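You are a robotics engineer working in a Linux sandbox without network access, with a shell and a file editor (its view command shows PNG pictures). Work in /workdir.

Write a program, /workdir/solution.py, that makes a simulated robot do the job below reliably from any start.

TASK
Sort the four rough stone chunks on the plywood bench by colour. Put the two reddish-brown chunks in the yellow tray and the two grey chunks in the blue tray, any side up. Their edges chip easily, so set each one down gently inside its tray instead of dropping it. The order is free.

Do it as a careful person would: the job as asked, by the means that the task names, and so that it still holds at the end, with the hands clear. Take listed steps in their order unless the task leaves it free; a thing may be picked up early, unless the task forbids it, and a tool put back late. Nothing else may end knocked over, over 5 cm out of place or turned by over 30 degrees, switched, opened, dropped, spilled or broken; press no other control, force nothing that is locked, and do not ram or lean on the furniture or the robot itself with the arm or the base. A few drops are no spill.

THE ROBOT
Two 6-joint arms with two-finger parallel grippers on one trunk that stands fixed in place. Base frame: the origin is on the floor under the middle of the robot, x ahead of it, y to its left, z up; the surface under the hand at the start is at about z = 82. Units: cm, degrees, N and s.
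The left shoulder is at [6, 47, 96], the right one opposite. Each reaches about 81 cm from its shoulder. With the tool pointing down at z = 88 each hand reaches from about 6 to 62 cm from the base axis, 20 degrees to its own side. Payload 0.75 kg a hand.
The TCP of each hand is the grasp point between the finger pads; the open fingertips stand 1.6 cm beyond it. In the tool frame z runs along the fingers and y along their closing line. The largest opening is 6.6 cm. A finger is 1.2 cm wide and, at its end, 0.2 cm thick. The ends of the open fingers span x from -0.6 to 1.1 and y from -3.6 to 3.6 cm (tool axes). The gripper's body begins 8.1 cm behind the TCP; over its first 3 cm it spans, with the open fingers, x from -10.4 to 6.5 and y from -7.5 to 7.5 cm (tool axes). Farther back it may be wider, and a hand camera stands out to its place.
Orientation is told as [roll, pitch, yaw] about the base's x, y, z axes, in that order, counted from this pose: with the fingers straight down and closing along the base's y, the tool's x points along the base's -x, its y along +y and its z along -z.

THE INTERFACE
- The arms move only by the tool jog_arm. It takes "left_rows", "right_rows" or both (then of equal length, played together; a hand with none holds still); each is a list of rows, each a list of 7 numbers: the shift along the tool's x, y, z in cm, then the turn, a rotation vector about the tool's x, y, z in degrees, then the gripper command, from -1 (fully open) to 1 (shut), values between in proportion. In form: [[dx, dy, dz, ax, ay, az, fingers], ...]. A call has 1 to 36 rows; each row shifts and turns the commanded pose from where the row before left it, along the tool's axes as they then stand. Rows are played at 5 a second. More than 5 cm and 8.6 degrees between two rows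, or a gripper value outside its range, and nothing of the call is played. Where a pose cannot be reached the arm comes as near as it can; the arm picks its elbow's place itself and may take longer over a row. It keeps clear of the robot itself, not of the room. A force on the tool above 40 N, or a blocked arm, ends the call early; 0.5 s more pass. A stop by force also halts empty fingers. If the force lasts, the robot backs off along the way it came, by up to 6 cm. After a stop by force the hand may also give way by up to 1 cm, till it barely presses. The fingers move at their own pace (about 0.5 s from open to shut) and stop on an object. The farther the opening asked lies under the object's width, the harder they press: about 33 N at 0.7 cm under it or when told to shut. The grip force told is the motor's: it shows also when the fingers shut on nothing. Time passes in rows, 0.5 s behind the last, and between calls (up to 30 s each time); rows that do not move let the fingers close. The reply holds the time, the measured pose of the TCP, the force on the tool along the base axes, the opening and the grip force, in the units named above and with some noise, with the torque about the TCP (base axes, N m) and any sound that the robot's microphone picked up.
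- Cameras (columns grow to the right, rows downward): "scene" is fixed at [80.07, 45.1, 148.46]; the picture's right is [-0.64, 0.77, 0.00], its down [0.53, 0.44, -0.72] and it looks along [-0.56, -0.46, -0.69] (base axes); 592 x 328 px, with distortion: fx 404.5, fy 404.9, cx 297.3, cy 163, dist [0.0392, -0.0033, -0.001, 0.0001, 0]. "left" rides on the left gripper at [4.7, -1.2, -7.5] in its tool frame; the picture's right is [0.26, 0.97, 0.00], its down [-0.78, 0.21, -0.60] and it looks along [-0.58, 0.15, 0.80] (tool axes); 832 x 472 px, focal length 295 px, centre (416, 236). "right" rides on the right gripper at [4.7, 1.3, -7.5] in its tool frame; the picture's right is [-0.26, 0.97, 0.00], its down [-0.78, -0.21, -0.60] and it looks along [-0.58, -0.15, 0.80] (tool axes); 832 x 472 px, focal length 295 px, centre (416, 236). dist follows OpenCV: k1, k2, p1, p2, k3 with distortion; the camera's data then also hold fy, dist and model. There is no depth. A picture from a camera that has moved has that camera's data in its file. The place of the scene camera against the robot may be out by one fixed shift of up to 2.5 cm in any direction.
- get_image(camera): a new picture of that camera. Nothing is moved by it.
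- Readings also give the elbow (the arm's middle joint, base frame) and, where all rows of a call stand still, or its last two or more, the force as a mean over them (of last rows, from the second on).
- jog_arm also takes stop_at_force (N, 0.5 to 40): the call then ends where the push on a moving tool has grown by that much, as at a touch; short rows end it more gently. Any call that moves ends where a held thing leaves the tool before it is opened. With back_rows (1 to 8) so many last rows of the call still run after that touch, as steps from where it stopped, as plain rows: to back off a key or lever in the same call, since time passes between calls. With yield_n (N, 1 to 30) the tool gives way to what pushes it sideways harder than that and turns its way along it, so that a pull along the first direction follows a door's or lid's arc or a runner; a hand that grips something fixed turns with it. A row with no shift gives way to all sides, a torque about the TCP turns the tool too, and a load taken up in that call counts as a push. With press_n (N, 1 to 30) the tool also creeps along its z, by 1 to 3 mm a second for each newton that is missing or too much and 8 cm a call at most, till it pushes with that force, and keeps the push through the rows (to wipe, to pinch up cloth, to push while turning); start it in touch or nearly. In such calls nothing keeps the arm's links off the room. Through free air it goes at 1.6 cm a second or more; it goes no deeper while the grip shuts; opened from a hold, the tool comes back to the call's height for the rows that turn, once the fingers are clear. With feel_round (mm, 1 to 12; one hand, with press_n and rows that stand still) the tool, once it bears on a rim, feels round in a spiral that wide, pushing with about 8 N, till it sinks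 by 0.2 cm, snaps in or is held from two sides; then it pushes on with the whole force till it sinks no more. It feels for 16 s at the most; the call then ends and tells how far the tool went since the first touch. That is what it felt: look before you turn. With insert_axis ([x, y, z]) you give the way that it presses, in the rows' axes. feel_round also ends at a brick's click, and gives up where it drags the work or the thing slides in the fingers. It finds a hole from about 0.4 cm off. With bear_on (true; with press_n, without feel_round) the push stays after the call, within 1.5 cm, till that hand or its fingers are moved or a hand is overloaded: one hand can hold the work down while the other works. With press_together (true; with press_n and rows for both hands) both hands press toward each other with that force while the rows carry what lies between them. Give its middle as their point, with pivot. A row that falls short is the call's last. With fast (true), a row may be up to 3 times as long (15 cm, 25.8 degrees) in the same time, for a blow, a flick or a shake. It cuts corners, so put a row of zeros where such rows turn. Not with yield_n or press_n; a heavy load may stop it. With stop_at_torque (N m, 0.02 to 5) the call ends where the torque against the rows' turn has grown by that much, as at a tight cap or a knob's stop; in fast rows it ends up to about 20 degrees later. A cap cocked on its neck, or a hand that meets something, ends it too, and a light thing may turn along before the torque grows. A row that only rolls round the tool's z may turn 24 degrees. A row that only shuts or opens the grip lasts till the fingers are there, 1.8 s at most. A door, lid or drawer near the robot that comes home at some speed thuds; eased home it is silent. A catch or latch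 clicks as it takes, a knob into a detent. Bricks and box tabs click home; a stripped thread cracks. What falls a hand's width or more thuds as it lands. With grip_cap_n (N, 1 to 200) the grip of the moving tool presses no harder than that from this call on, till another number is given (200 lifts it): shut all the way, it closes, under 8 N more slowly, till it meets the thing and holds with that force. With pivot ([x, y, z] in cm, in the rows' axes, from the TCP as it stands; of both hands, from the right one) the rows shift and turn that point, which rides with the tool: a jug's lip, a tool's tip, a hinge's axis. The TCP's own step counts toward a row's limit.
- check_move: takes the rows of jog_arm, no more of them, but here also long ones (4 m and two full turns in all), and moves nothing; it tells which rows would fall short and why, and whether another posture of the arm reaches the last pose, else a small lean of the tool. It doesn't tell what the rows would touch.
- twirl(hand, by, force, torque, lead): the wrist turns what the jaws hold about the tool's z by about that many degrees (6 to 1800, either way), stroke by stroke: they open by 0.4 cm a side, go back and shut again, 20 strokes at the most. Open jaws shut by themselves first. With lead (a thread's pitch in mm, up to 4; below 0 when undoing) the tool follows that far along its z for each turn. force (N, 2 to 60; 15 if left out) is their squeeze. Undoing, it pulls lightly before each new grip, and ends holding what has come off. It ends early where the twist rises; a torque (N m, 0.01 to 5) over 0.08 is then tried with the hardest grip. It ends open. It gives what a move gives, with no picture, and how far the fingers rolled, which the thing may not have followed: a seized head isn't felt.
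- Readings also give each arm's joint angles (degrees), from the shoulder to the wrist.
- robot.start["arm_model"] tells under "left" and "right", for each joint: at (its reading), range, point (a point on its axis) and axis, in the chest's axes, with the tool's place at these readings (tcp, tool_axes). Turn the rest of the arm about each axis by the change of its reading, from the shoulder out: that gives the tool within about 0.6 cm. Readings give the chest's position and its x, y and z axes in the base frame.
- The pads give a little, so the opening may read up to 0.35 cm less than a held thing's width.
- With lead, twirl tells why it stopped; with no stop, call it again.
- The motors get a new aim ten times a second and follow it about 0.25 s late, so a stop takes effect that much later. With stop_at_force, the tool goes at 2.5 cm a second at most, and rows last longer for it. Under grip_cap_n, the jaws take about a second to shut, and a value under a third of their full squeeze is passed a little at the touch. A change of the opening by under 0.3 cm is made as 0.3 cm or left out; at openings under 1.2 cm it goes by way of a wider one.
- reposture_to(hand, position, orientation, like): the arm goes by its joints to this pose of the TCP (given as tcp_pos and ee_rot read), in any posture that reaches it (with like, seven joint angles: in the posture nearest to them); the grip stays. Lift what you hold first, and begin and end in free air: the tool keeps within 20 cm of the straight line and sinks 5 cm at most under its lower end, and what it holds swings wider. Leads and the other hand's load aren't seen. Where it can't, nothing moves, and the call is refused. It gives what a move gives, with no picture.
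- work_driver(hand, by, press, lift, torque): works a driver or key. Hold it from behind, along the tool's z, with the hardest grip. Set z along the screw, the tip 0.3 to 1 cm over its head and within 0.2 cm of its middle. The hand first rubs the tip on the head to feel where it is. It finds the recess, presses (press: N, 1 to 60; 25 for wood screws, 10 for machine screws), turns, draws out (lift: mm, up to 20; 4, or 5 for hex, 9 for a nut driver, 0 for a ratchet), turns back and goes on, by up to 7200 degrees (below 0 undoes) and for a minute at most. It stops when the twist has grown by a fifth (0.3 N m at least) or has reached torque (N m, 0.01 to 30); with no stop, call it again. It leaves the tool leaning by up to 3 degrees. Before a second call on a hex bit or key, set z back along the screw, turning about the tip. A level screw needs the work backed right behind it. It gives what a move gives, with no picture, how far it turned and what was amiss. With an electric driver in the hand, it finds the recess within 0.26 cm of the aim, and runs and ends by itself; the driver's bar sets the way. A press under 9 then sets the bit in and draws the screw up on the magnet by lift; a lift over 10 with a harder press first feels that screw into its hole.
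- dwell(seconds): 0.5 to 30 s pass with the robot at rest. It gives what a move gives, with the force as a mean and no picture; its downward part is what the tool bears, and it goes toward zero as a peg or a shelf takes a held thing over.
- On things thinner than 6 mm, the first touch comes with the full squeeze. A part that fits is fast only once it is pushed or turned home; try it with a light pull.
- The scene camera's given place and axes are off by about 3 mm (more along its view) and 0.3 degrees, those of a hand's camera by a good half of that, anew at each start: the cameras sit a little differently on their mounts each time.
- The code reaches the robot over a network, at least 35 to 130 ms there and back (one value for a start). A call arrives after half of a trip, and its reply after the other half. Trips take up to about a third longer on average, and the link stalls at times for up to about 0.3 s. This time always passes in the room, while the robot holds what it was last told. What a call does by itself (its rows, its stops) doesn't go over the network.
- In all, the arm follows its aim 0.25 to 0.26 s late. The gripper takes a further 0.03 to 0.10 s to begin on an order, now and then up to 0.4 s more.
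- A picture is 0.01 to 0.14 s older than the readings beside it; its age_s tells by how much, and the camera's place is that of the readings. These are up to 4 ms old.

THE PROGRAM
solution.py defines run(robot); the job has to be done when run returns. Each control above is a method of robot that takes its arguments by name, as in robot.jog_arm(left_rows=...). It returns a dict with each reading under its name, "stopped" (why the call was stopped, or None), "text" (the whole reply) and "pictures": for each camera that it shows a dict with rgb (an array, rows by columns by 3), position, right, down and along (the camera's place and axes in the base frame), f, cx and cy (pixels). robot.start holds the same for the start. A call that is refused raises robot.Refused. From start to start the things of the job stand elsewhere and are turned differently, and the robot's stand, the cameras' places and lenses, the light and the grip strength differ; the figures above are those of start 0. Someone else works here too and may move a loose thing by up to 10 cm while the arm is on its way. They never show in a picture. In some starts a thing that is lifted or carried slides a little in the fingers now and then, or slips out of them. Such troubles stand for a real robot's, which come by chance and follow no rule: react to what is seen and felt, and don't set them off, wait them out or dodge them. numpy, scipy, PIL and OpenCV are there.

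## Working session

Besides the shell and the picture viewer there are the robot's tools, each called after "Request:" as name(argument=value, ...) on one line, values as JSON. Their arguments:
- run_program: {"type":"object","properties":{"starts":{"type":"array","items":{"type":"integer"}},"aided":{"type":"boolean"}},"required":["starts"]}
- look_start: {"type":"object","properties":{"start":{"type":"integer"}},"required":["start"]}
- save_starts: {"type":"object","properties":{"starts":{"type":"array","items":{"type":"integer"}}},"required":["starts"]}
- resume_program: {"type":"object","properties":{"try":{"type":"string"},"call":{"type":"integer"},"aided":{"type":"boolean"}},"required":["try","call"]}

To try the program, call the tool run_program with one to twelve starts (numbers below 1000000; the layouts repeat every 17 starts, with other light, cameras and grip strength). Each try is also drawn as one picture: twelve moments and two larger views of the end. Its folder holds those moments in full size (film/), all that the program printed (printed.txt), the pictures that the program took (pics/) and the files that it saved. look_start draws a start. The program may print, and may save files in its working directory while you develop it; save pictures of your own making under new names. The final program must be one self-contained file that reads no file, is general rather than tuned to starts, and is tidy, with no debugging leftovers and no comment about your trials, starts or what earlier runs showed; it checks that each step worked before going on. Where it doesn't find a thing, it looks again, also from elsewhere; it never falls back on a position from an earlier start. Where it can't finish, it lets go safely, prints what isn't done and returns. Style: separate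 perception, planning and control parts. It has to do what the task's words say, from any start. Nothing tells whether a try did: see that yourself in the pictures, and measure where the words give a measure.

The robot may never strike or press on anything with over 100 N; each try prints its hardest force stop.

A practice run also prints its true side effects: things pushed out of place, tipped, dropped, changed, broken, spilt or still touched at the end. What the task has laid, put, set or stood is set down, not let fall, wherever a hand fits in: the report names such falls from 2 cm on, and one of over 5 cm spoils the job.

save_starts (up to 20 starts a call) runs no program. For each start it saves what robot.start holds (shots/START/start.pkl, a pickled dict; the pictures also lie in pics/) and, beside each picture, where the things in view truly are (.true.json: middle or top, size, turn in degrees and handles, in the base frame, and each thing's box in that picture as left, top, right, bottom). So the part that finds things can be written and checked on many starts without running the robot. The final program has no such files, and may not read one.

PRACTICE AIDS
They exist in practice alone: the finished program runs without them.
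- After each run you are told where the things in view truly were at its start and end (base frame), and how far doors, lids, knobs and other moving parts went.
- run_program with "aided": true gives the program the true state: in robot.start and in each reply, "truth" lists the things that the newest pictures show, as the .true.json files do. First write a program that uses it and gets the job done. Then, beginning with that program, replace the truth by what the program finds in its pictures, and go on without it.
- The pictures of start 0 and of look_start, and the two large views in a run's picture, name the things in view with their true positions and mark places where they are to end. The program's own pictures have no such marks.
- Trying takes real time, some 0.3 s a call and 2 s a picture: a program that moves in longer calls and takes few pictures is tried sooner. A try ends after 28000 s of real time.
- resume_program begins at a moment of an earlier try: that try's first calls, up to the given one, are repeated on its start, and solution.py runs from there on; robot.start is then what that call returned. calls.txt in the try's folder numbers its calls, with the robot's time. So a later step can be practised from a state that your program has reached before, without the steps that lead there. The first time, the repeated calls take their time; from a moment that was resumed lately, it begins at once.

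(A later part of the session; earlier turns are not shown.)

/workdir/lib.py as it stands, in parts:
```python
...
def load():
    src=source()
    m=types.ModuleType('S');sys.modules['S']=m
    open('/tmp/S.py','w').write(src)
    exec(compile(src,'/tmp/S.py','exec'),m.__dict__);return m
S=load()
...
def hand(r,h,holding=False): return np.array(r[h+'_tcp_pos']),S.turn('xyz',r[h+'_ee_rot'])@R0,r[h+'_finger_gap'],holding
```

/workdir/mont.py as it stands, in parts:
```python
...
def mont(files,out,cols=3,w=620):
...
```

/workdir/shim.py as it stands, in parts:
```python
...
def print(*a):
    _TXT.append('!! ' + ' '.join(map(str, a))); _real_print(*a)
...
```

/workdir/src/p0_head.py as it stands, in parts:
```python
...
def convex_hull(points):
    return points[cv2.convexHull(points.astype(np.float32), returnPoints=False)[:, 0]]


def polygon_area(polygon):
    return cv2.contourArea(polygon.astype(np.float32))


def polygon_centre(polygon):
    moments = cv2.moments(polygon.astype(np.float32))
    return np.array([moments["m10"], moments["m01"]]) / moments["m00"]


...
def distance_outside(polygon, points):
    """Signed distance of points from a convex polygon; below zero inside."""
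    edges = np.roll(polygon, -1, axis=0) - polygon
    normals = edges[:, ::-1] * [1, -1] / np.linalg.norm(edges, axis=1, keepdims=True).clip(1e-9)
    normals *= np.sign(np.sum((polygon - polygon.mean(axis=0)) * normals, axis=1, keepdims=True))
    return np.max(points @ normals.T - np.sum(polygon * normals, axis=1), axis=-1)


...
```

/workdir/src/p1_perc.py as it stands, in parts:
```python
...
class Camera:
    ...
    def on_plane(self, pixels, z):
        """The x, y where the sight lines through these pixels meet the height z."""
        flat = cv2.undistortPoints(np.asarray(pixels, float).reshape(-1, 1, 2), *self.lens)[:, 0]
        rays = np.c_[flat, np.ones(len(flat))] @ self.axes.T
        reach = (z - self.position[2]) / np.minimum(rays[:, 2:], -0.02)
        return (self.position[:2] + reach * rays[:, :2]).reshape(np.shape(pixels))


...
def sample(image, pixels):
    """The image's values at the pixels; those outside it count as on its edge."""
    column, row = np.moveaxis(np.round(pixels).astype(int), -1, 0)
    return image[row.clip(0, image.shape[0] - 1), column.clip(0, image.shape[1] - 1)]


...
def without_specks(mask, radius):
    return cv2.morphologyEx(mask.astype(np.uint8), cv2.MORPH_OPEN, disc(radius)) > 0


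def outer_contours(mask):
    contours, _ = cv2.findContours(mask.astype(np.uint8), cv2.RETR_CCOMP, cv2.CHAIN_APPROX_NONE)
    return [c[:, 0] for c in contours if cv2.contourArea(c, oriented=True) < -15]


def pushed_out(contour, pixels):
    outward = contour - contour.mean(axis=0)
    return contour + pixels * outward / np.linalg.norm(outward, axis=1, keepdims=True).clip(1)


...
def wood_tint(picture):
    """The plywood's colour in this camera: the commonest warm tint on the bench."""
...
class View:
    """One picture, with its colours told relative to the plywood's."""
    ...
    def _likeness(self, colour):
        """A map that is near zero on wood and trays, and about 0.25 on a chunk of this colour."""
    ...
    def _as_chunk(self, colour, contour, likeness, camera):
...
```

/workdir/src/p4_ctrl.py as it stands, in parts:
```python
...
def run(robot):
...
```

Request:
run_program(starts=[0,2,5,6], aided=true)

```text
start 0: the program ran to its end; ended at 260 s after 243 calls; force stops 0; side effects: none; picture: runs/010_start0/film.png
truly, at the start (base frame, cm): rock sample middle [33.5, 15.9, 83.5], turned 84.0 degrees; parts tray middle [35.7, 28.1, 84.0], turned -89.0 degrees; rock sample middle [35.6, 7.5, 83.5], turned -73.0 degrees; parts tray middle [45.8, -8.1, 84.0], turned -92.0 degrees; rock sample middle [48.8, 28.3, 83.5], turned -149.0 degrees; rock sample middle [47.2, 5.9, 83.5], turned 68.0 degrees; battery cell middle [55.7, -12.0, 85.2], turned -70.0 degrees; circuit board middle [55.9, 0.0, 82.8], turned -89.0 degrees; blue servo horn middle [55.4, 36.5, 86.3], turned to -40.0 degrees (shut -80.0, open 80.0); servo middle [55.7, 38.0, 83.8], turned -86.0 degrees; red servo horn middle [56.0, 44.6, 86.3], turned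 to 50.0 degrees (shut -80.0, open 80.0); circuit board middle [55.9, 10.0, 82.8], turned -90.0 degrees; servo middle [55.7, 46.0, 83.8], turned -96.0 degrees; circuit board middle [55.9, 20.0, 82.8], turned -92.0 degrees; board programmer flash key middle [69.2, -2.5, 86.5], slid to -0.0 (shut 0.0, open 0.3); battery cell middle [55.7, -30.0, 85.2], turned -70.0 degrees
truly, at the end (base frame, cm): rock sample middle [36.0, 31.5, 83.9], turned 87.0 degrees; parts tray middle [35.9, 28.0, 84.0], turned -89.0 degrees; rock sample middle [45.9, -3.3, 83.9], turned -96.0 degrees; parts tray middle [45.9, -7.2, 84.0], turned -94.0 degrees; rock sample middle [36.1, 25.6, 83.9], turned 142.0 degrees; rock sample middle [45.6, -9.8, 83.9], turned 84.0 degrees; blue servo horn middle [55.4, 36.5, 86.3], turned to -40.0 degrees (shut -80.0, open 80.0); servo middle [55.7, 46.0, 83.8], turned -96.0 degrees; servo middle [55.7, 38.0, 83.8], turned -86.0 degrees; battery cell middle [55.7, -30.0, 85.2], turned -70.0 degrees; soldering station switch middle [53.8, -59.0, 86.0], turned to -0.0 degrees (shut 0.0, open 24.0); iron lead middle [39.7, -67.1, 82.7]; circuit board middle [55.9, 20.0, 82.8], turned -92.0 degrees; soldering station middle [62.0, -64.0, 87.5], turned -90.0 degrees; encoder test rig zero key middle [73.3, -46.0, 99.5], slid to -0.0 (shut 0.0, open 0.3); battery cell middle [55.7, -12.0, 85.2], turned -70.0 degrees
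truly, parts that move: blue servo horn turns from -80 (shut) to 80 (open) degrees: -40 at the start, -40 to -40 on the way, -40 at the end; red servo horn turns from -80 (shut) to 80 (open) degrees: 50 at the start, 50 to 50 on the way, 50 at the end; board programmer flash key slides from 0 (shut) to 3 (open) mm: -0 at the start, -0 to -0 on the way, -0 at the end; soldering station switch turns from 0 (shut) to 24 (open) degrees: -0 at the start, -0 to -0 on the way, -0 at the end; cell tester contact arm turns from 0 (shut) to 110 (open) degrees: 110 at the start, 110 to 110 on the way, 110 at the end; cell tester test key slides from 0 (shut) to 3 (open) mm: -0 at the start, -0 to -0 on the way, -0 at the end; board programmer firmware dial turns from 0 (shut) to 120 (open) degrees: 0 at the start, 0 to 0 on the way, 0 at the end; servo tester dial turns from 0 (shut) to 120 (open) degrees: 0 at the start, 0 to 0 on the way, 0 at the end
the chunk is no longer where it was
the chunk is no longer where it was
Done: 2 of 2 red chunks are known to lie in the yellow tray.
Done: 2 of 2 grey chunks are known to lie in the blue tray.

start 2: the program ran to its end; ended at 196 s after 199 calls; force stops 0; side effects: none; picture: runs/010_start2/film.png
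truly, at the start (base frame, cm): rock sample middle [38.9, 11.1, 83.5], turned -128.0 degrees; parts tray middle [43.6, 32.3, 84.0], turned -58.0 degrees; rock sample middle [34.5, -3.0, 83.5], turned 153.0 degrees; parts tray middle [41.6, -23.9, 84.0], turned -19.0 degrees; rock sample middle [48.4, 12.3, 83.5], turned 96.0 degrees; rock sample middle [43.7, 3.7, 83.5], turned 170.0 degrees; blue servo horn middle [54.7, 31.5, 86.3], turned to -40.0 degrees (shut -80.0, open 80.0); red servo horn middle [55.3, 39.6, 86.3], turned to 50.0 degrees (shut -80.0, open 80.0); servo middle [55.0, 33.0, 83.8], turned -86.0 degrees; servo middle [55.0, 41.0, 83.8], turned -96.0 degrees; battery cell middle [55.0, -17.0, 85.2], turned -70.0 degrees; circuit board middle [55.2, 15.0, 82.8], turned -92.0 degrees; circuit board middle [55.2, -5.0, 82.8], turned -89.0 degrees; servo tester dial middle [70.0, 24.0, 88.2], turned to 0.0 degrees (shut 0.0, open 120.0); circuit board middle [55.2, 5.0, 82.8], turned -90.0 degrees; battery cell middle [55.0, -35.0, 85.2], turned -70.0 degrees
truly, at the end (base frame, cm): rock sample middle [45.7, 29.7, 83.9], turned -69.0 degrees; parts tray middle [43.6, 32.3, 84.0], turned -58.0 degrees; rock sample middle [45.3, -24.9, 83.9], turned 88.0 degrees; parts tray middle [41.7, -23.8, 84.0], turned -19.0 degrees; rock sample middle [42.1, 34.8, 83.9], turned 105.0 degrees; rock sample middle [40.5, -23.4, 83.9], turned 160.0 degrees; red servo horn middle [55.3, 39.6, 86.3], turned to 50.0 degrees (shut -80.0, open 80.0); servo middle [55.0, 41.0, 83.8], turned -96.0 degrees; blue servo horn middle [54.7, 31.5, 86.3], turned to -40.0 degrees (shut -80.0, open 80.0); battery cell middle [55.0, -35.0, 85.2], turned -70.0 degrees; servo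 middle [55.0, 33.0, 83.8], turned -86.0 degrees; soldering station switch middle [53.8, -64.0, 86.0], turned to -0.0 degrees (shut 0.0, open 24.0); iron lead middle [39.7, -72.1, 82.7]; battery cell middle [55.0, -17.0, 85.2], turned -70.0 degrees; soldering station heat dial middle [53.2, -70.8, 85.4], turned to 0.0 degrees (shut 0.0, open 120.0); circuit board middle [55.2, 15.0, 82.8], turned -92.0 degrees
truly, parts that move: blue servo horn turns from -80 (shut) to 80 (open) degrees: -40 at the start, -40 to -40 on the way, -40 at the end; red servo horn turns from -80 (shut) to 80 (open) degrees: 50 at the start, 50 to 50 on the way, 50 at the end; servo tester dial turns from 0 (shut) to 120 (open) degrees: 0 at the start, 0 to 0 on the way, 0 at the end; board programmer flash key slides from 0 (shut) to 3 (open) mm: -0 at the start, -0 to -0 on the way, -0 at the end; soldering station switch turns from 0 (shut) to 24 (open) degrees: -0 at the start, -0 to -0 on the way, -0 at the end; soldering station heat dial turns from 0 (shut) to 120 (open) degrees: 0 at the start, 0 to 0 on the way, 0 at the end; cell tester test key slides from 0 (shut) to 3 (open) mm: -0 at the start, -0 to -0 on the way, -0 at the end; cell tester contact arm turns from 0 (shut) to 110 (open) degrees: 110 at the start, 110 to 110 on the way, 110 at the end
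the chunk is no longer where it was
Done: 2 of 2 red chunks are known to lie in the yellow tray.
Done: 2 of 2 grey chunks are known to lie in the blue tray.

start 5: the program ran to its end; ended at 289 s after 288 calls; force stops 0; side effects: none; picture: runs/010_start5/film.png
truly, at the start (base frame, cm): rock sample middle [43.6, -6.2, 83.5], turned -114.0 degrees; parts tray middle [39.8, 17.1, 84.0], turned 153.0 degrees; rock sample middle [39.8, -16.8, 83.5], turned -168.0 degrees; parts tray middle [43.4, -39.2, 84.0], turned -171.0 degrees; rock sample middle [52.3, -6.5, 83.5], turned 12.0 degrees; rock sample middle [48.1, -18.0, 83.5], turned 92.0 degrees; battery cell middle [59.0, -31.6, 85.2], turned -70.0 degrees; battery cell middle [59.0, -49.6, 85.2], turned -70.0 degrees; blue servo horn middle [58.7, 16.9, 86.3], turned to -40.0 degrees (shut -80.0, open 80.0); servo middle [59.0, 18.4, 83.8], turned -86.0 degrees; circuit board middle [59.2, 0.4, 82.8], turned -92.0 degrees; encoder test rig zero key middle [73.3, -46.0, 99.5], slid to -0.0 (shut 0.0, open 0.3); circuit board middle [59.2, -19.6, 82.8], turned -89.0 degrees; red servo horn middle [59.3, 25.0, 86.3], turned to 50.0 degrees (shut -80.0, open 80.0); encoder test rig handwheel middle [72.6, -41.0, 90.3], turned to 0.0 degrees (shut 0.0, open 360.0); servo middle [59.0, 26.4, 83.8], turned -96.0 degrees
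truly, at the end (base frame, cm): rock sample middle [42.8, 15.3, 83.9], turned -39.0 degrees; parts tray middle [39.9, 17.0, 84.0], turned 153.0 degrees; rock sample middle [47.6, -38.7, 83.9], turned -180.0 degrees; parts tray middle [43.3, -39.3, 84.0], turned -171.0 degrees; rock sample middle [37.5, 18.1, 83.9], turned 144.0 degrees; rock sample middle [40.4, -39.6, 83.9], turned 73.0 degrees; soldering station switch middle [53.8, -59.0, 86.0], turned to -0.0 degrees (shut 0.0, open 24.0); iron lead middle [39.7, -67.1, 82.7]; battery cell middle [59.0, -49.6, 85.2], turned -70.0 degrees; battery cell middle [59.0, -31.6, 85.2], turned -70.0 degrees; red servo horn middle [59.3, 25.0, 86.3], turned to 50.0 degrees (shut -80.0, open 80.0); servo middle [59.0, 26.4, 83.8], turned -96.0 degrees; soldering station middle [62.0, -64.0, 87.5], turned -90.0 degrees; blue servo horn middle [58.7, 16.9, 86.3], turned to -40.0 degrees (shut -80.0, open 80.0); servo middle [59.0, 18.4, 83.8], turned -86.0 degrees; circuit board middle [59.2, -19.6, 82.8], turned -89.0 degrees
truly, parts that move: blue servo horn turns from -80 (shut) to 80 (open) degrees: -40 at the start, -40 to -40 on the way, -40 at the end; encoder test rig zero key slides from 0 (shut) to 3 (open) mm: -0 at the start, -0 to -0 on the way, -0 at the end; red servo horn turns from -80 (shut) to 80 (open) degrees: 50 at the start, 50 to 50 on the way, 50 at the end; encoder test rig handwheel turns from 0 (shut) to 360 (open) degrees: 0 at the start, 0 to 0 on the way, 0 at the end; cell tester test key slides from 0 (shut) to 3 (open) mm: -0 at the start, -0 to -0 on the way, -0 at the end; soldering station heat dial turns from 0 (shut) to 120 (open) degrees: 0 at the start, 0 to 0 on the way, 0 at the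 end; cell tester contact arm turns from 0 (shut) to 110 (open) degrees: 110 at the start, 110 to 110 on the way, 110 at the end; servo tester dial turns from 0 (shut) to 120 (open) degrees: 0 at the start, 0 to 0 on the way, 0 at the end
the chunk is no longer where it was
the tray has moved
Done: 2 of 2 red chunks are known to lie in the yellow tray.
Done: 2 of 2 grey chunks are known to lie in the blue tray.

start 6: the program ran to its end; ended at 503 s after 391 calls; force stops 0; side effects: none; picture: runs/010_start6/film.png
truly, at the start (base frame, cm): rock sample middle [42.8, 12.2, 83.5], turned -97.0 degrees; parts tray middle [45.2, 30.1, 84.0], turned 67.0 degrees; rock sample middle [41.2, 2.1, 83.5], turned -97.0 degrees; parts tray middle [43.9, -14.3, 84.0], turned 33.0 degrees; rock sample middle [50.2, 13.1, 83.5], turned -166.0 degrees; rock sample middle [55.6, 6.2, 83.5], turned 160.0 degrees; battery cell middle [64.0, -12.9, 85.2], turned -70.0 degrees; circuit board middle [64.2, 19.1, 82.8], turned -92.0 degrees; blue servo horn middle [63.7, 35.6, 86.3], turned to -40.0 degrees (shut -80.0, open 80.0); circuit board middle [64.2, -0.9, 82.8], turned -89.0 degrees; circuit board middle [64.2, 9.1, 82.8], turned -90.0 degrees; servo middle [64.0, 37.1, 83.8], turned -86.0 degrees; red servo horn middle [64.3, 43.7, 86.3], turned to 50.0 degrees (shut -80.0, open 80.0); battery cell middle [64.0, -30.9, 85.2], turned -70.0 degrees; servo middle [64.0, 45.1, 83.8], turned -96.0 degrees; servo tester dial middle [75.0, 24.0, 88.2], turned to 0.0 degrees (shut 0.0, open 120.0)
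truly, at the end (base frame, cm): rock sample middle [43.6, 26.7, 83.9], turned 39.0 degrees; parts tray middle [45.3, 30.1, 84.0], turned 68.0 degrees; rock sample middle [47.0, -12.3, 83.9], turned -149.0 degrees; parts tray middle [44.0, -14.3, 84.0], turned 33.0 degrees; rock sample middle [45.7, 33.0, 84.3], turned -109.0 degrees; rock sample middle [37.8, 1.7, 83.5], turned 145.0 degrees; red servo horn middle [64.3, 43.7, 86.3], turned to 50.0 degrees (shut -80.0, open 80.0); blue servo horn middle [63.7, 35.6, 86.3], turned to -40.0 degrees (shut -80.0, open 80.0); iron lead middle [44.7, -72.1, 82.7]; soldering station switch middle [58.8, -64.0, 86.0], turned to -0.0 degrees (shut 0.0, open 24.0); servo middle [64.0, 45.1, 83.8], turned -96.0 degrees; servo middle [64.0, 37.1, 83.8], turned -86.0 degrees; battery cell middle [64.0, -30.9, 85.2], turned -70.0 degrees
truly, parts that move: blue servo horn turns from -80 (shut) to 80 (open) degrees: -40 at the start, -40 to -40 on the way, -40 at the end; red servo horn turns from -80 (shut) to 80 (open) degrees: 50 at the start, 50 to 50 on the way, 50 at the end; servo tester dial turns from 0 (shut) to 120 (open) degrees: 0 at the start, 0 to 0 on the way, 0 at the end; board programmer flash key slides from 0 (shut) to 3 (open) mm: -0 at the start, -0 to -0 on the way, -0 at the end; cell tester contact arm turns from 0 (shut) to 110 (open) degrees: 110 at the start, 110 to 110 on the way, 110 at the end; cell tester test key slides from 0 (shut) to 3 (open) mm: -0 at the start, -0 to -0 on the way, -0 at the end; board programmer firmware dial turns from 0 (shut) to 120 (open) degrees: 0 at the start, 0 to 0 on the way, 0 at the end; board programmer safety lid turns from 0 (shut) to 100 (open) degrees: -0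 at the start, -0 to -0 on the way, -0 at the end
the chunk slipped out of the fingers
the chunk slipped out of the fingers
the tray has moved
the chunk is no longer where it was
the chunk is not between the fingers
the chunk is no longer where it was
the chunk is not between the fingers
Done: 2 of 2 red chunks are known to lie in the yellow tray.
Not done: 1 of 2 grey chunks are known to lie in the blue tray.
```

```bash
cd /workdir && cat > tr.sh <<'EOF'
#!/bin/bash
# compact trace: tr.sh dir [from] [to]  (drops single-row steps and long tails)
grep -v " n1 " runs/$1/trace.txt | grep -v "chunks -> \[\]" | sed -e 's/ lag \[[^]]*\]//' -e 's/ F \[[^]]*\]//' -e 's/  */ /g' | cut -c1-${W:-190} | sed -n "${2:-1},${3:-9999}p"
EOF
chmod +x tr.sh; ./tr.sh 010_start6 | grep -n '>> [mpsi]\|!!' | cut -c1-150
```

```text
1:>> survey []
8:>> inspect_tray [grey]
13:>> inspect_tray [red]
18:>> move_chunk [<red [52.21 13.71] w1 t0 s0.16 a17>]
36:>> put_in_tray [., <red [50.47 13.2 ] w1 t0 s0.18 a16>, <grasp yaw -13 p 0.0 r 0 w 4.19 o 6.49>, 2.05]
38:!! the chunk slipped out of the fingers
39:>> inspect_tray [red]
44:>> move_chunk [<red [45.11 12.65] w1 t0 s0.16 a18>]
62:>> put_in_tray [., <red [43.02 12.22] w1 t0 s0.18 a16>, <grasp yaw -109 p 0.0 r 0 w 4.15 o 6.45>, 1.94]
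64:!! the chunk slipped out of the fingers
65:>> inspect_tray [red]
70:>> move_chunk [<grey [40.67 1.67] w1 t0 s0.14 a15>]
89:>> put_in_tray [., <grey [40.27 2.28] w1 t0 s0.18 a16>, <grasp yaw 85 p 6.0 r 0 w 3.96 o 6.26>, 2.18]
108:>> inspect_tray [grey]
113:>> move_chunk [<red [51.85 15.06] w1 t0 s0.15 a16>]
132:>> put_in_tray [., <red [51.72 15.48] w1 t0 s0.16 a16>, <grasp yaw 1 p 0.0 r 0 w 3.58 o 5.88>, 2.02]
148:!! the tray has moved
149:>> put_in_tray [., <red [51.72 15.48] w1 t0 s0.16 a16>, <grasp yaw 1 p 0.0 r 0 w 3.58 o 5.88>, 2.02]
168:>> inspect_tray [red]
173:>> move_chunk [<red [42.65 12.71] w1 t0 s0.19 a16>]
191:>> put_in_tray [., <red [42.71 12.63] w1 t0 s0.18 a17>, <grasp yaw -73 p 0.0 r 0 w 4.20 o 6.50>, 2.09]
206:>> inspect_tray [red]
211:>> move_chunk [<grey [55.48 5.83] w1 t0 s0.18 a15>]
233:>> put_on_bench [., <grey [55.92 6.22] w1 t0 s0.18 a17>, <grasp yaw -9 p 21.0 r 0 w 4.22 o 6.52>, 2.28, [37.5 2. ], -25.00]
243:>> move_chunk [<grey [37.48 2.17] w1 t0 s0.18 a17>]
254:!! the chunk is no longer where it was
255:>> move_chunk [<grey [37.07 1.9 ] w1 t0 s0.16 a17>]
272:!! the chunk is not between the fingers
273:>> move_chunk [<grey [37.45 1.92] w1 t0 s0.17 a18>]
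284:!! the chunk is no longer where it was
285:>> move_chunk [<grey [37.09 1.86] w1 t0 s0.16 a17>]
302:!! the chunk is not between the fingers
303:>> inspect_tray [grey]
309:>> inspect_tray [red]
315:>> survey []
321:>> scan [[42, 8]]
325:>> scan [[42, -8]]
330:>> scan [[42, 24]]
335:>> scan [[42, -24]]
339:>> scan [[42, 42]]
344:>> scan [[42, -42]]
349:>> scan [[54, 8]]
354:>> scan [[54, -8]]
359:>> scan [[54, 24]]
364:>> scan [[54, -24]]
369:>> scan [[54, 42]]
374:>> scan [[54, -42]]
378:>> scan [[33, 8]]
383:>> scan [[33, -8]]
388:>> scan [[33, 24]]
393:>> scan [[33, -24]]
398:>> scan [[33, 42]]
403:>> scan [[33, -42]]
407:>> survey []
413:>> scan [[42, 8]]
417:>> scan [[42, -8]]
422:>> scan [[42, 24]]
427:>> scan [[42, -24]]
431:>> scan [[42, 42]]
436:>> scan [[42, -42]]
441:>> scan [[54, 8]]
446:>> scan [[54, -8]]
451:>> scan [[54, 24]]
456:>> scan [[54, -24]]
461:>> scan [[54, 42]]
466:>> scan [[54, -42]]
470:>> scan [[33, 8]]
475:>> scan [[33, -8]]
480:>> scan [[33, 24]]
485:>> scan [[33, -24]]
490:>> scan [[33, 42]]
495:>> scan [[33, -42]]
500:!! Done: 2 of 2 red chunks are known to lie in the yellow tray.
501:!! Not done: 1 of 2 grey chunks are known to lie in the blue tray.
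```

```bash
cd /workdir && ./tr.sh 010_start6 132 302 | grep -v "feel_down" | cut -c1-170; ls runs/010_start6/pics | head -5
```

```text
>> put_in_tray [., <red [51.72 15.48] w1 t0 s0.16 a16>, <grasp yaw 1 p 0.0 r 0 w 3.58 o 5.88>, 2.02]
 111 t129.1 l n7 [51.6, 15.91, 91.23] [1.3, 1.5, 1.5] gap 2.72 27.1 
 112 t131.7 l n10 [43.46, 25.61, 95.5] [1.5, 0.0, 64.7] gap 2.72 27.4 
 113 pic left
 fit_tray -> <yellow [45.66 30.1 ] 65> skew [-1.41 0.19 0.01] doubt 0.57 
 114 t133.3 l n3 [44.0, 26.39, 91.71] [-0.8, 0.2, 64.8] gap 2.72 27.4 
 115 pic left
 fit_tray -> <yellow [45.14 30.31] 66> skew [-0.54 2.37 1.6 ] doubt 0.14 
 plan_set_down -> [[46.44 33.23], 65.96] 
 116 t135.2 l n4 [46.46, 33.01, 90.44] [-1.1, -0.6, 66.0] gap 2.72 26.6 
 117 pic left
 fit_tray -> <yellow [45.06 30.27] 68> skew [-1.03 2. 3.31] doubt 0.06 (0.7s)
 plan_set_down -> [[43.85 27.31], -112.19] 
 118 t141.6 l n24 [43.56, 27.23, 90.34] [0.6, 1.5, -111.7] gap 2.72 27.5 
 119 pic left
 fit_tray -> None (1.0s)
!! the tray has moved
>> put_in_tray [., <red [51.72 15.48] w1 t0 s0.16 a16>, <grasp yaw 1 p 0.0 r 0 w 3.58 o 5.88>, 2.02]
 120 t143.9 l n3 [43.5, 27.25, 92.23] [-0.3, 1.6, -111.8] gap 2.72 27.3 
 121 t145.5 l n5 [46.74, 35.17, 95.31] [-1.5, -0.6, -112.1] gap 2.72 26.9 
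 122 pic left
 fit_tray -> <yellow [44.86 29.76] 65> skew [-1.48 1.38 0.04] doubt 0.54 
 123 t151.2 l n24 [43.22, 26.06, 91.75] [-1.0, 0.4, 64.9] gap 2.72 27.0 
 124 pic left
 fit_tray -> <yellow [45.76 31.27] 67> skew [ 5.05 -1.89 2.03] doubt 0.17 
 plan_set_down -> [[47.03 34.21], 66.67] 
 125 t153.4 l n5 [46.74, 34.22, 91.53] [-0.8, 5.5, 66.5] gap 2.72 27.1 
 126 pic left
 fit_tray -> <yellow [44.98 31.1 ] 68> skew [4.66 2.49 2.36] doubt 0.08 (0.6s)
 plan_set_down -> [[46.19 34.06], 67.76] 
 127 t155.2 l n2 [46.09, 34.29, 90.21] [-2.8, 4.2, 67.8] gap 2.72 26.9 
 142 pic left
 143 t167.7 l n2 [46.48, 33.99, 84.34] [-5.3, 3.8, 67.7] gap 3.81 0.1 
 144 t169.5 l n6 [45.93, 34.12, 92.28] [-2.6, 4.1, 67.8] gap 3.81 0.0 
>> inspect_tray [red]
 145 t171.3 l n5 [43.36, 27.0, 99.47] [0.7, 0.4, 67.8] gap 6.59 0.1 
 146 pic left
 fit_tray -> <yellow [45.71 30.42] 65> skew [-0.03 -0.17 0.06] doubt 0.36 
 chunks -> [<red [46.61 33.74] w1 t1 s0.14 a15>] 
>> move_chunk [<red [42.65 12.71] w1 t0 s0.19 a16>]
 147 t175.3 l n15 [39.23, 15.87, 98.63] [0.0, -0.6, -42.6] gap 6.59 0.0 
 148 pic left
 chunks -> [<grey [55.51 5.67] w1 t0 s0.18 a15>, <red [42.71 12.63] w1 t0 s0.18 a17>, <red [47.82 33.42] w1 t1 s0.13 a17>] 
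 plan_grasp -> <grasp yaw -73 p 0.0 r 0 w 4.20 o 6.50> 
 149 t177.3 l n5 [42.57, 12.61, 97.13] [0.2, -0.5, -72.9] gap 6.59 0.1 
 150 pic left
 chunks -> [<grey [ 46.26 -13.09] w1 t1 s0.18 a15>, <red [42.87 12.65] w1 t0 s0.18 a16>, <grey [55.42 5.58] w0 t0 s0.16 a14>] 
 151 t178.9 l n4 [43.04, 12.18, 90.14] [0.5, -1.1, -73.1] gap 6.59 0.1 
 152 pic left
 chunks -> [<red [42.7 12.62] w1 t0 s0.18 a17>, <grey [ 46.28 -14.01] w1 t1 s0.14 a12>, <grey [54.78 5.28] w0 t0 s0.12 a11>, <grey [ 47.2 -36.21] w1 t0 s0.07 a9>] 
 triangulate -> [[-0.28 1.29], [42.55 12.58]] 
 153 t180.0 l n2 [42.78, 12.26, 89.37] [1.4, -0.4, -73.1] gap 6.59 0.1 
 162 pic left
 chunks -> [<red [42.67 12.52] w1 t0 s0.19 a17>] 
 163 t188.3 l n2 [42.84, 12.11, 84.09] [1.9, -1.0, -73.2] gap 4.16 27.3 
>> put_in_tray [., <red [42.71 12.63] w1 t0 s0.18 a17>, <grasp yaw -73 p 0.0 r 0 w 4.20 o 6.50>, 2.09]
 164 t190.3 l n7 [42.41, 12.54, 91.63] [0.5, 1.7, -72.9] gap 4.16 26.4 
 165 t194.7 l n19 [43.7, 25.41, 95.5] [1.1, 0.2, 64.4] gap 4.16 27.3 
 166 pic left
 fit_tray -> <yellow [45.65 29.98] 65> skew [-1.91 0.39 0.01] doubt 0.59 
 167 t196.2 l n3 [44.06, 26.18, 91.74] [-0.8, 0.4, 64.5] gap 4.16 27.1 
 168 pic left
 fit_tray -> <yellow [45.18 30.34] 66> skew [-0.34 2.37 1.42] doubt 0.16 
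 plan_set_down -> [[43.86 27.43], 65.80] 
 169 t198.2 l n2 [43.88, 27.43, 90.16] [-0.6, -0.9, 65.2] gap 4.16 27.1 
 184 pic left
 185 t210.7 l n2 [44.15, 27.28, 84.5] [-3.0, -0.8, 65.6] gap 5.25 0.0 
 186 t212.5 l n6 [43.56, 27.61, 92.33] [-0.4, -1.0, 65.6] gap 5.25 0.0 
>> inspect_tray [red]
 187 t213.9 l n4 [43.34, 26.63, 98.84] [1.6, 0.0, 65.6] gap 6.56 0.0 
 188 pic left
 fit_tray -> <yellow [45.8 30.48] 65> skew [ 0.21 -0.22 0.02] doubt 0.36 
 chunks -> [<red [43.98 27.19] w1 t1 s0.18 a16>, <red [46.7 33.83] w1 t1 s0.14 a15>] 
>> move_chunk [<grey [55.48 5.83] w1 t0 s0.18 a15>]
 189 t218.1 l n16 [50.06, 10.36, 98.56] [-0.3, -8.4, -39.3] gap 6.56 0.1 
 190 pic left
 chunks -> [<grey [55.92 6.22] w1 t0 s0.18 a17>] 
 plan_grasp -> <grasp yaw -9 p 21.0 r 0 w 4.22 o 6.52> 
 plan_stopover -> [[40.5 -1. ], -24.29] 
 191 t220.8 l n7 [37.19, 3.65, 100.42] [0.2, -1.9, -54.3] gap 6.56 0.0 
 192 pic left
 plan_stopover -> [[37.5 2. ], -25.00] 
 193 t223.8 l n9 [50.89, 6.78, 97.03] [-0.3, -20.8, -9.6] gap 6.56 0.0 
 194 pic left
 chunks -> [<grey [56.06 6.37] w1 t0 s0.17 a17>] 
 195 t225.4 l n4 [53.87, 6.61, 89.53] [-0.4, -20.8, -9.1] gap 6.56 0.0 
 196 pic left
 chunks -> [<grey [55.82 6.35] w1 t0 s0.16 a18>] 
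 triangulate -> [[-0.17 1.38], [55.64 6.33]] 
 197 t226.6 l n2 [53.79, 6.69, 88.53] [0.8, -21.6, -9.5] gap 6.56 0.1 
 206 pic left
 chunks -> [<grey [55.93 6.34] w1 t0 s0.14 a18>] 
 207 t234.8 l n2 [55.71, 6.04, 84.28] [-0.1, -22.5, -9.2] gap 4.35 27.0 
>> put_on_bench [., <grey [55.92 6.22] w1 t0 s0.18 a17>, <grasp yaw -9 p 21.0 r 0 w 4.22 o 6.52>, 2.28, [37.5 2. ], -25.00]
 208 t236.6 l n6 [55.55, 6.38, 90.8] [0.4, -22.6, -9.7] gap 4.35 27.3 
 209 t238.8 l n8 [37.59, 2.11, 91.73] [1.2, -19.6, -25.4] gap 4.35 27.0 
 210 t239.8 l n2 [37.62, 2.01, 90.71] [0.4, -20.7, -25.3] gap 4.35 27.8 
 211 t240.8 l n2 [37.62, 2.01, 90.7] [0.4, -20.7, -25.3] gap 4.35 27.2 
 226 pic left
 227 t253.3 l n2 [37.65, 1.95, 84.14] [0.2, -21.4, -25.1] gap 5.44 0.1 
 228 t255.3 l n7 [37.48, 2.17, 91.91] [1.3, -19.5, -25.2] gap 5.44 0.1 
>> move_chunk [<grey [37.48 2.17] w1 t0 s0.18 a17>]
 229 t259.1 l n16 [29.98, 42.23, 105.65] [-0.7, 0.9, 0.0] gap 6.59 0.0 
 230 t262.8 r n15 [35.23, -1.85, 97.95] [-0.5, 0.6, 56.9] gap 6.59 0.1 
 231 pic right
 chunks -> [<grey [36.95 2.1 ] w1 t0 s0.18 a17>, <grey [ 45.59 -11.96] w1 t1 s0.18 a17>, <red [46.64 36.53] w1 t1 s0.14 a15>, <red [44.47 30.12] w1 t1 s0.10 a8>] 
 plan_grasp -> <grasp yaw 136 p 0.0 r 0 w 4.26 o 6.56> 
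 232 t266.1 r n12 [36.19, 0.92, 96.41] [-5.5, -0.6, 135.1] gap 6.59 0.2 
 233 pic right
 chunks -> [<grey [37.07 1.9 ] w1 t0 s0.16 a17>] 
 234 t267.7 r n4 [36.74, 1.73, 88.86] [-1.4, 0.4, 135.7] gap 6.59 0.1 
 235 pic right
!! the chunk is no longer where it was
>> move_chunk [<grey [37.07 1.9 ] w1 t0 s0.16 a17>]
 236 t269.2 r n4 [36.73, 1.77, 90.97] [-1.5, 0.3, 135.7] gap 6.59 0.0 
 237 t272.2 r n12 [34.85, -1.75, 95.72] [-0.7, 2.4, 57.8] gap 6.59 0.0 
 238 pic right
 chunks -> [<grey [ 45.59 -12.07] w1 t1 s0.18 a16>, <grey [37.05 1.99] w1 t0 s0.18 a17>, <red [47. 36.7] w1 t1 s0.15 a14>] 
 plan_grasp -> <grasp yaw -26 p 0.0 r 0 w 4.41 o 6.60> 
 239 t275.8 r n13 [36.48, 0.67, 96.32] [5.3, -1.1, -25.9] gap 6.59 0.1 
 240 pic right
 chunks -> [<grey [ 45.74 -11.88] w1 t1 s0.18 a16>, <grey [37.12 2.15] w1 t0 s0.18 a17>] 
 241 t277.3 r n4 [37.22, 1.7, 89.03] [1.3, -0.7, -26.3] gap 6.59 0.0 
 242 pic right
 chunks -> [<grey [37.45 1.92] w1 t0 s0.17 a18>, <grey [ 46.19 -12.37] w1 t1 s0.14 a14>] 
 triangulate -> [[-1.64 -2.4 ], [37.68 1.76]] 
 243 t278.5 r n2 [37.95, 1.67, 89.01] [1.8, 2.0, -26.4] gap 6.59 0.0 
 251 pic right
!! the chunk is not between the fingers
>> move_chunk [<grey [37.45 1.92] w1 t0 s0.17 a18>]
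 252 t286.0 r n6 [37.8, 1.37, 90.43] [2.0, 2.2, -26.0] gap 6.59 0.0 
 253 t289.2 r n13 [35.19, -1.84, 95.78] [-0.5, 2.3, 56.6] gap 6.59 0.0 
 254 pic right
 chunks -> [<grey [ 45.6 -12.06] w1 t1 s0.18 a17>, <grey [37.02 2.02] w1 t0 s0.18 a17>, <red [46.95 36.83] w1 t1 s0.15 a14>] 
 plan_grasp -> <grasp yaw 136 p 0.0 r 0 w 4.33 o 6.60> 
 255 t292.6 r n12 [36.33, 0.87, 96.31] [-5.7, -0.7, 135.4] gap 6.59 0.0 
 256 pic right
 chunks -> [<grey [37.09 1.86] w1 t0 s0.16 a17>] 
 257 t294.2 r n4 [36.9, 1.67, 88.96] [-1.6, 0.3, 135.7] gap 6.59 0.0 
 258 pic right
!! the chunk is no longer where it was
>> move_chunk [<grey [37.09 1.86] w1 t0 s0.16 a17>]
 259 t295.7 r n4 [36.85, 1.58, 91.41] [-1.4, 0.3, 135.6] gap 6.59 0.0 
 260 t298.7 r n12 [34.8, -1.93, 95.7] [-0.7, 2.2, 57.9] gap 6.59 0.1 
 261 pic right
 chunks -> [<grey [ 45.61 -12.12] w1 t1 s0.18 a16>, <grey [37.03 1.99] w1 t0 s0.18 a17>, <red [47.04 36.9 ] w1 t1 s0.16 a15>] 
 plan_grasp -> <grasp yaw 136 p 0.0 r 0 w 4.25 o 6.55> 
 262 t302.1 r n12 [36.3, 0.74, 96.25] [-5.3, -0.6, 135.5] gap 6.59 0.0 
 263 pic right
 chunks -> [<grey [37.09 1.86] w1 t0 s0.16 a17>, <grey [28.86 -5.73] w0 t0 s0.07 a12>] 
 264 t303.6 r n4 [36.85, 1.54, 88.95] [-1.4, 0.3, 135.8] gap 6.59 0.0 
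 265 pic right
 chunks -> [<grey [37.37 1.66] w1 t0 s0.14 a17>] 
 triangulate -> [[-1.42 -2.03], [37.56 1.53]] 
 266 t304.8 r n2 [37.46, 1.51, 88.93] [-0.7, -1.9, 135.7] gap 6.59 0.1 
 274 pic right
!! the chunk is not between the fingers
000_left.json
000_left.png
000_right.json
000_right.png
000_scene.json
```

```bash
cd /workdir && cat mont.py; cat lib.py; ls runs/010_start6/pics | sed -n '100,125p' | tr '\n' ' '; ls runs/010_start6/pics | wc -l
```

```text
import sys,glob,cv2,numpy as np,os
def mont(files,out,cols=3,w=620):
    ims=[]
    for f in files:
        im=cv2.imread(f) if isinstance(f,str) else f
        im=cv2.resize(im,(w,int(w*472/832)),interpolation=cv2.INTER_AREA)
        if isinstance(f,str): cv2.putText(im,os.path.basename(f),(4,16),0,.5,(255,255,255),1)
        ims.append(im)
    while len(ims)%cols: ims.append(ims[0]*0)
    cv2.imwrite(out,np.vstack([np.hstack(ims[i:i+cols]) for i in range(0,len(ims),cols)]))
if __name__=='__main__': mont(sys.argv[2:],sys.argv[1])
import glob,types,sys,numpy as np
np.set_printoptions(precision=2,suppress=True,linewidth=220)
def source(): return ''.join(open(f).read() for f in sorted(glob.glob('/workdir/src/p*.py')))
def load():
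    src=source()
    m=types.ModuleType('S');sys.modules['S']=m
    open('/tmp/S.py','w').write(src)
    exec(compile(src,'/tmp/S.py','exec'),m.__dict__);return m
S=load()
R0=np.diag([-1.,1.,-1.])
def hand(r,h,holding=False): return np.array(r[h+'_tcp_pos']),S.turn('xyz',r[h+'_ee_rot'])@R0,r[h+'_finger_gap'],holding
226_left.png 237_left.json 237_left.png 258_left.json 258_left.png 264_right.json 264_right.png 266_right.json 266_right.png 268_right.json 268_right.png 272_right.json 272_right.png 274_right.json 274_right.png 276_right.json 276_right.png 286_right.json 286_right.png 289_right.json 289_right.png 291_right.json 291_right.png 293_right.json 293_right.png 296_right.json 212
```

```bash
cd /workdir && cat >> lib.py <<'EOF'
import pickle,cv2,os
class Run:
    """Pictures of a run by the trace's call number."""
    def __init__(s,d):
        s.d='/workdir/runs/'+d; s.start,s.log=pickle.load(open(s.d+'/log.pkl','rb'))
        files=sorted((f for f in glob.glob(s.d+'/pics/*.png') if not os.path.basename(f).startswith('000')),key=lambda f:int(os.path.basename(f).split('_')[0]))
        gets=[e for e in s.log if e[1]=='get_image']; assert len(files)==len(gets),(len(files),len(gets))
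        s.file={e[0]:f for e,f in zip(gets,files)}; s.e={e[0]:e for e in s.log}
        s.tint={c:S.wood_tint(s.start['pictures'][c]) for c in ('left','right','scene')}
    def cam(s,n): return s.e[n][2]['camera']
    def pic(s,n): return dict(s.e[n][3]['pictures'][s.cam(n)],rgb=cv2.imread(s.file[n])[...,::-1].copy())
    def last(s,n,h):
        for m in range(n,0,-1):
            if h+'_rows' in s.e[m][2]: return s.e[m]
    def holding(s,n):
        h=s.cam(n); e=h!='scene' and s.last(n,h)
        return bool(e) and e[2][h+'_rows'][-1][6]==1 and e[3][h+'_finger_gap']>1.8
    def view(s,n):
        h=s.cam(n)
        return S.View(s.pic(n),s.tint[h],None if h=='scene' else hand(s.last(n,h)[3],h,s.holding(n)))
    def truth(s,n): return s.e[n][3].get('truth')
def show(run,ns,out='/tmp/m.png',cols=3,w=620):
    import mont; ims=[]
    for n in ns:
        im=cv2.imread(run.file[n]); cv2.putText(im,str(n),(6,30),0,1,(255,255,255),2); ims.append(im)
    mont.mont(ims,out,cols,w)
EOF
python -c "
from lib import *
r=Run('010_start6'); show(r,[235,251,258,274,142,184])"
```

```text
(no output)
```

View /tmp/m.png

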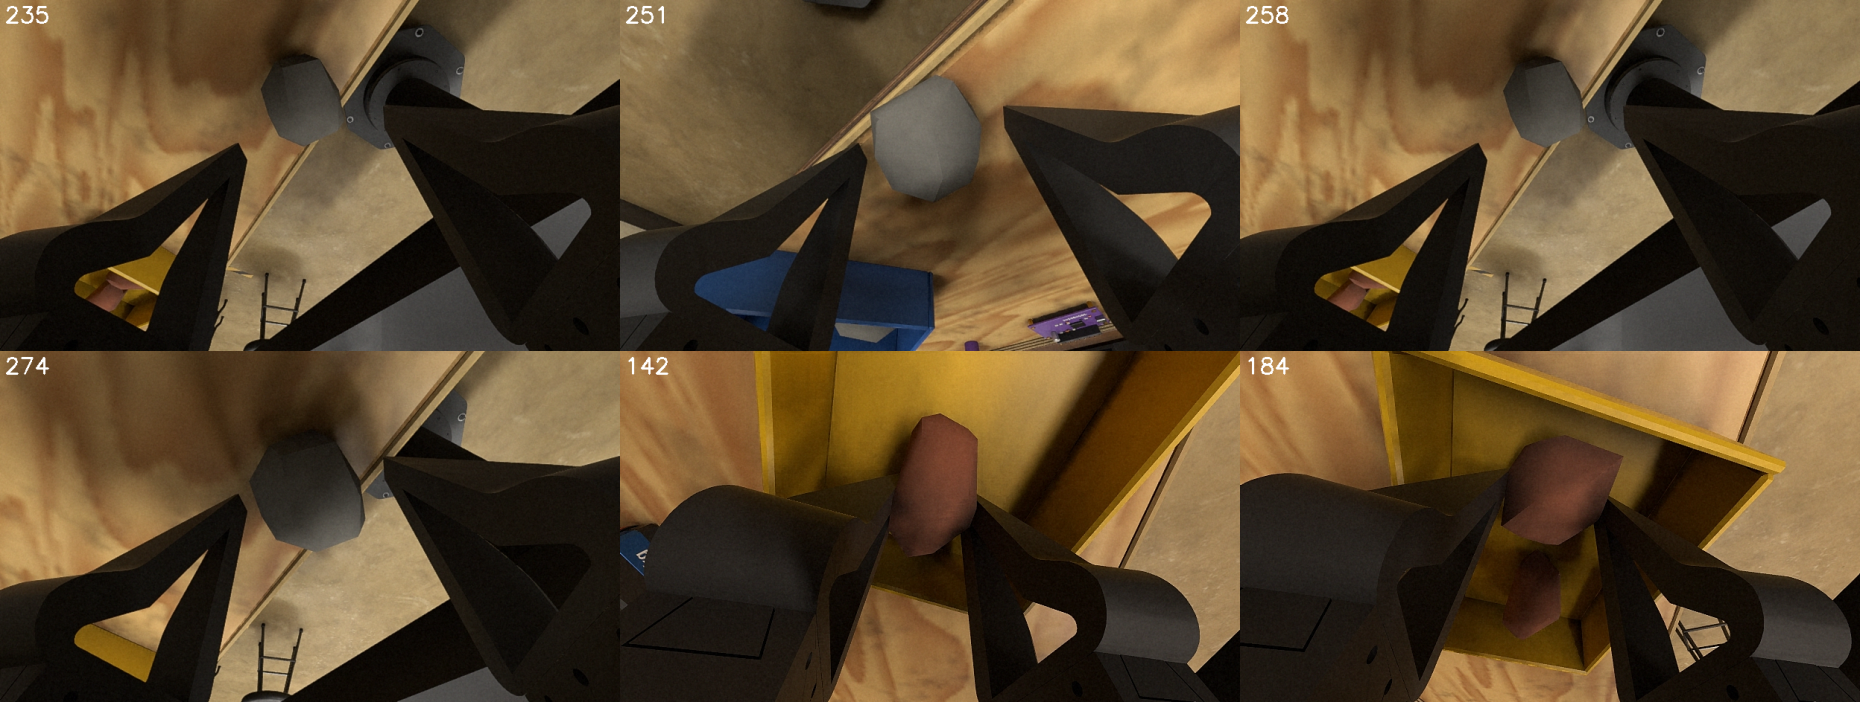

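```bash
cd /workdir && cat > dbg.py <<'EOF'
from lib import *
def why(v,colour,xy,cam=None,rad=3):
    cam=cam or v.read_camera; lk=v._likeness(colour)
    for level in np.arange(0.06,0.3,0.025):
        for c in S.outer_contours(S.without_specks(lk>level,v.grain)):
            o=cam.on_plane(S.convex_hull(c),S.CHUNK_Z); 
            if S.polygon_area(o)<3 or S.distance_outside(S.convex_hull(o).astype(float),np.array(xy))>0: continue
            hull=S.convex_hull(c); ce=S.polygon_centre(o); mid=S.polygon_centre(hull)
            body=np.vstack([mid+k*(c-mid) for k in (0.2,0.45,0.7)]); ring=mid+1.4*(c-mid); ring=ring[~S.sample(v.unsure,ring)]
            w=S.sample(v.woody,ring); t=S.sample(v.trays['yellow'],ring)|S.sample(v.trays['blue'],ring)
            r,b,l=(S.sample(ch,body) for ch in (v.red,v.blue,v.light))
            i,ou=(S.sample(lk,S.pushed_out(c,s*v.grain)) for s in (-1.5,1.5)); sol=S.polygon_area(c)/S.polygon_area(hull)
            print(f' {level:.3f} {ce} area {S.polygon_area(o):.0f} sol {sol:.2f} wood {w.mean():.2f} tray {t.mean():.2f} r {np.median(r):.2f}±{r.std():.3f} b {np.median(b):.2f} l {np.median(l):.2f}±{l.std():.2f} wl {np.percentile(S.sample(v.light,ring[w]),75) if w.any() else 9:.2f} sharp {np.mean(np.clip(i-ou,-.1,.2))*sol**4:.3f}', 'OK' if v._as_chunk(colour,c,lk,cam) else '')
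if __name__=='__main__':
    r=Run(sys.argv[1])
    for n in sys.argv[5:]:
        print(n); why(r.view(int(n)),sys.argv[2],[float(sys.argv[3]),float(sys.argv[4])])
EOF
python dbg.py 010_start6 grey 37.3 1.8 235 251 274
```

```text
235
 0.060 [29.65 17.28] area 704 sol 0.73 wood 0.67 tray 0.00 r -0.11±0.067 b 0.19 l -0.81±0.79 wl -0.01 sharp 0.012 
 0.085 [29.61 17.35] area 700 sol 0.70 wood 0.67 tray 0.00 r -0.11±0.065 b 0.19 l -0.69±0.78 wl -0.02 sharp 0.011 
 0.110 [29.55 17.61] area 690 sol 0.63 wood 0.71 tray 0.00 r -0.11±0.060 b 0.19 l -0.32±0.80 wl 0.03 sharp 0.004 
 0.135 [29.6  11.09] area 401 sol 0.59 wood 0.73 tray 0.00 r -0.11±0.065 b 0.20 l -0.38±0.72 wl -0.03 sharp 0.005 
 0.160 [34.71 -0.41] area 57 sol 0.59 wood 0.62 tray 0.00 r -0.20±0.073 b 0.39 l -1.02±0.71 wl 0.02 sharp 0.009 
 0.185 [34.74 -0.42] area 55 sol 0.58 wood 0.61 tray 0.00 r -0.20±0.071 b 0.39 l -1.02±0.71 wl 0.02 sharp 0.008 
 0.210 [34.74 -0.44] area 54 sol 0.57 wood 0.59 tray 0.01 r -0.20±0.070 b 0.39 l -1.01±0.71 wl 0.02 sharp 0.007 
 0.235 [37.25  1.65] area 15 sol 0.94 wood 0.78 tray 0.03 r -0.20±0.011 b 0.38 l -0.69±0.15 wl -0.27 sharp 0.083 
 0.260 [36.99  1.74] area 13 sol 0.85 wood 0.54 tray 0.00 r -0.20±0.009 b 0.39 l -0.65±0.11 wl -0.24 sharp 0.028 
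251
 0.060 [37.17  1.91] area 30 sol 0.69 wood 0.95 tray 0.00 r -0.21±0.088 b 0.40 l -0.17±0.17 wl -0.36 sharp 0.022 
 0.085 [37.66  1.73] area 20 sol 0.96 wood 0.95 tray 0.00 r -0.21±0.006 b 0.40 l -0.17±0.09 wl -0.28 sharp 0.140 
 0.110 [37.72  1.72] area 19 sol 0.99 wood 0.95 tray 0.00 r -0.21±0.006 b 0.40 l -0.18±0.10 wl -0.21 sharp 0.181 
 0.135 [37.72  1.72] area 19 sol 0.99 wood 0.94 tray 0.00 r -0.21±0.006 b 0.40 l -0.18±0.10 wl -0.20 sharp 0.185 
 0.160 [37.72  1.72] area 19 sol 0.99 wood 0.95 tray 0.00 r -0.21±0.006 b 0.40 l -0.18±0.10 wl -0.20 sharp 0.186 
 0.185 [37.72  1.73] area 18 sol 0.99 wood 0.94 tray 0.00 r -0.21±0.006 b 0.40 l -0.18±0.09 wl -0.21 sharp 0.185 
 0.210 [37.72  1.73] area 18 sol 0.99 wood 0.95 tray 0.00 r -0.21±0.006 b 0.40 l -0.18±0.09 wl -0.19 sharp 0.181 
 0.235 [37.72  1.73] area 18 sol 0.99 wood 0.93 tray 0.00 r -0.21±0.006 b 0.40 l -0.18±0.09 wl -0.20 sharp 0.165 
 0.260 [37.7   1.74] area 17 sol 0.98 wood 0.95 tray 0.00 r -0.21±0.005 b 0.40 l -0.18±0.09 wl -0.21 sharp 0.117 
 0.285 [37.57  1.7 ] area 15 sol 0.84 wood 0.60 tray 0.00 r -0.21±0.005 b 0.40 l -0.16±0.06 wl -0.35 sharp 0.008 
274
 0.060 [32.15 14.47] area 349 sol 0.83 wood 0.78 tray 0.00 r -0.12±0.054 b 0.21 l -0.06±0.44 wl -0.18 sharp 0.048 
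 0.085 [32.13 14.51] area 348 sol 0.82 wood 0.80 tray 0.00 r -0.12±0.044 b 0.21 l -0.02±0.40 wl -0.14 sharp 0.035 
 0.110 [32.14 14.52] area 345 sol 0.79 wood 0.83 tray 0.00 r -0.12±0.044 b 0.21 l -0.04±0.39 wl -0.17 sharp 0.026 
 0.135 [32.24 11.13] area 258 sol 0.73 wood 0.80 tray 0.00 r -0.12±0.042 b 0.20 l 0.04±0.37 wl 0.06 sharp 0.013 
 0.160 [37.22  1.64] area 23 sol 0.88 wood 0.87 tray 0.01 r -0.18±0.023 b 0.35 l -1.20±0.29 wl 0.05 sharp 0.048 
 0.185 [37.47  1.71] area 18 sol 0.96 wood 0.82 tray 0.00 r -0.18±0.022 b 0.35 l -1.18±0.26 wl 0.05 sharp 0.095 
 0.210 [37.37  1.81] area 17 sol 0.91 wood 0.85 tray 0.00 r -0.19±0.018 b 0.35 l -1.17±0.23 wl -0.06 sharp 0.050 
 0.235 [37.18  1.96] area 14 sol 0.85 wood 0.58 tray 0.00 r -0.19±0.015 b 0.36 l -1.05±0.23 wl 0.05 sharp 0.035 
 0.260 [36.73  2.1 ] area 10 sol 0.79 wood 0.55 tray 0.00 r -0.21±0.010 b 0.38 l -0.76±0.18 wl 0.05 sharp 0.021 
```

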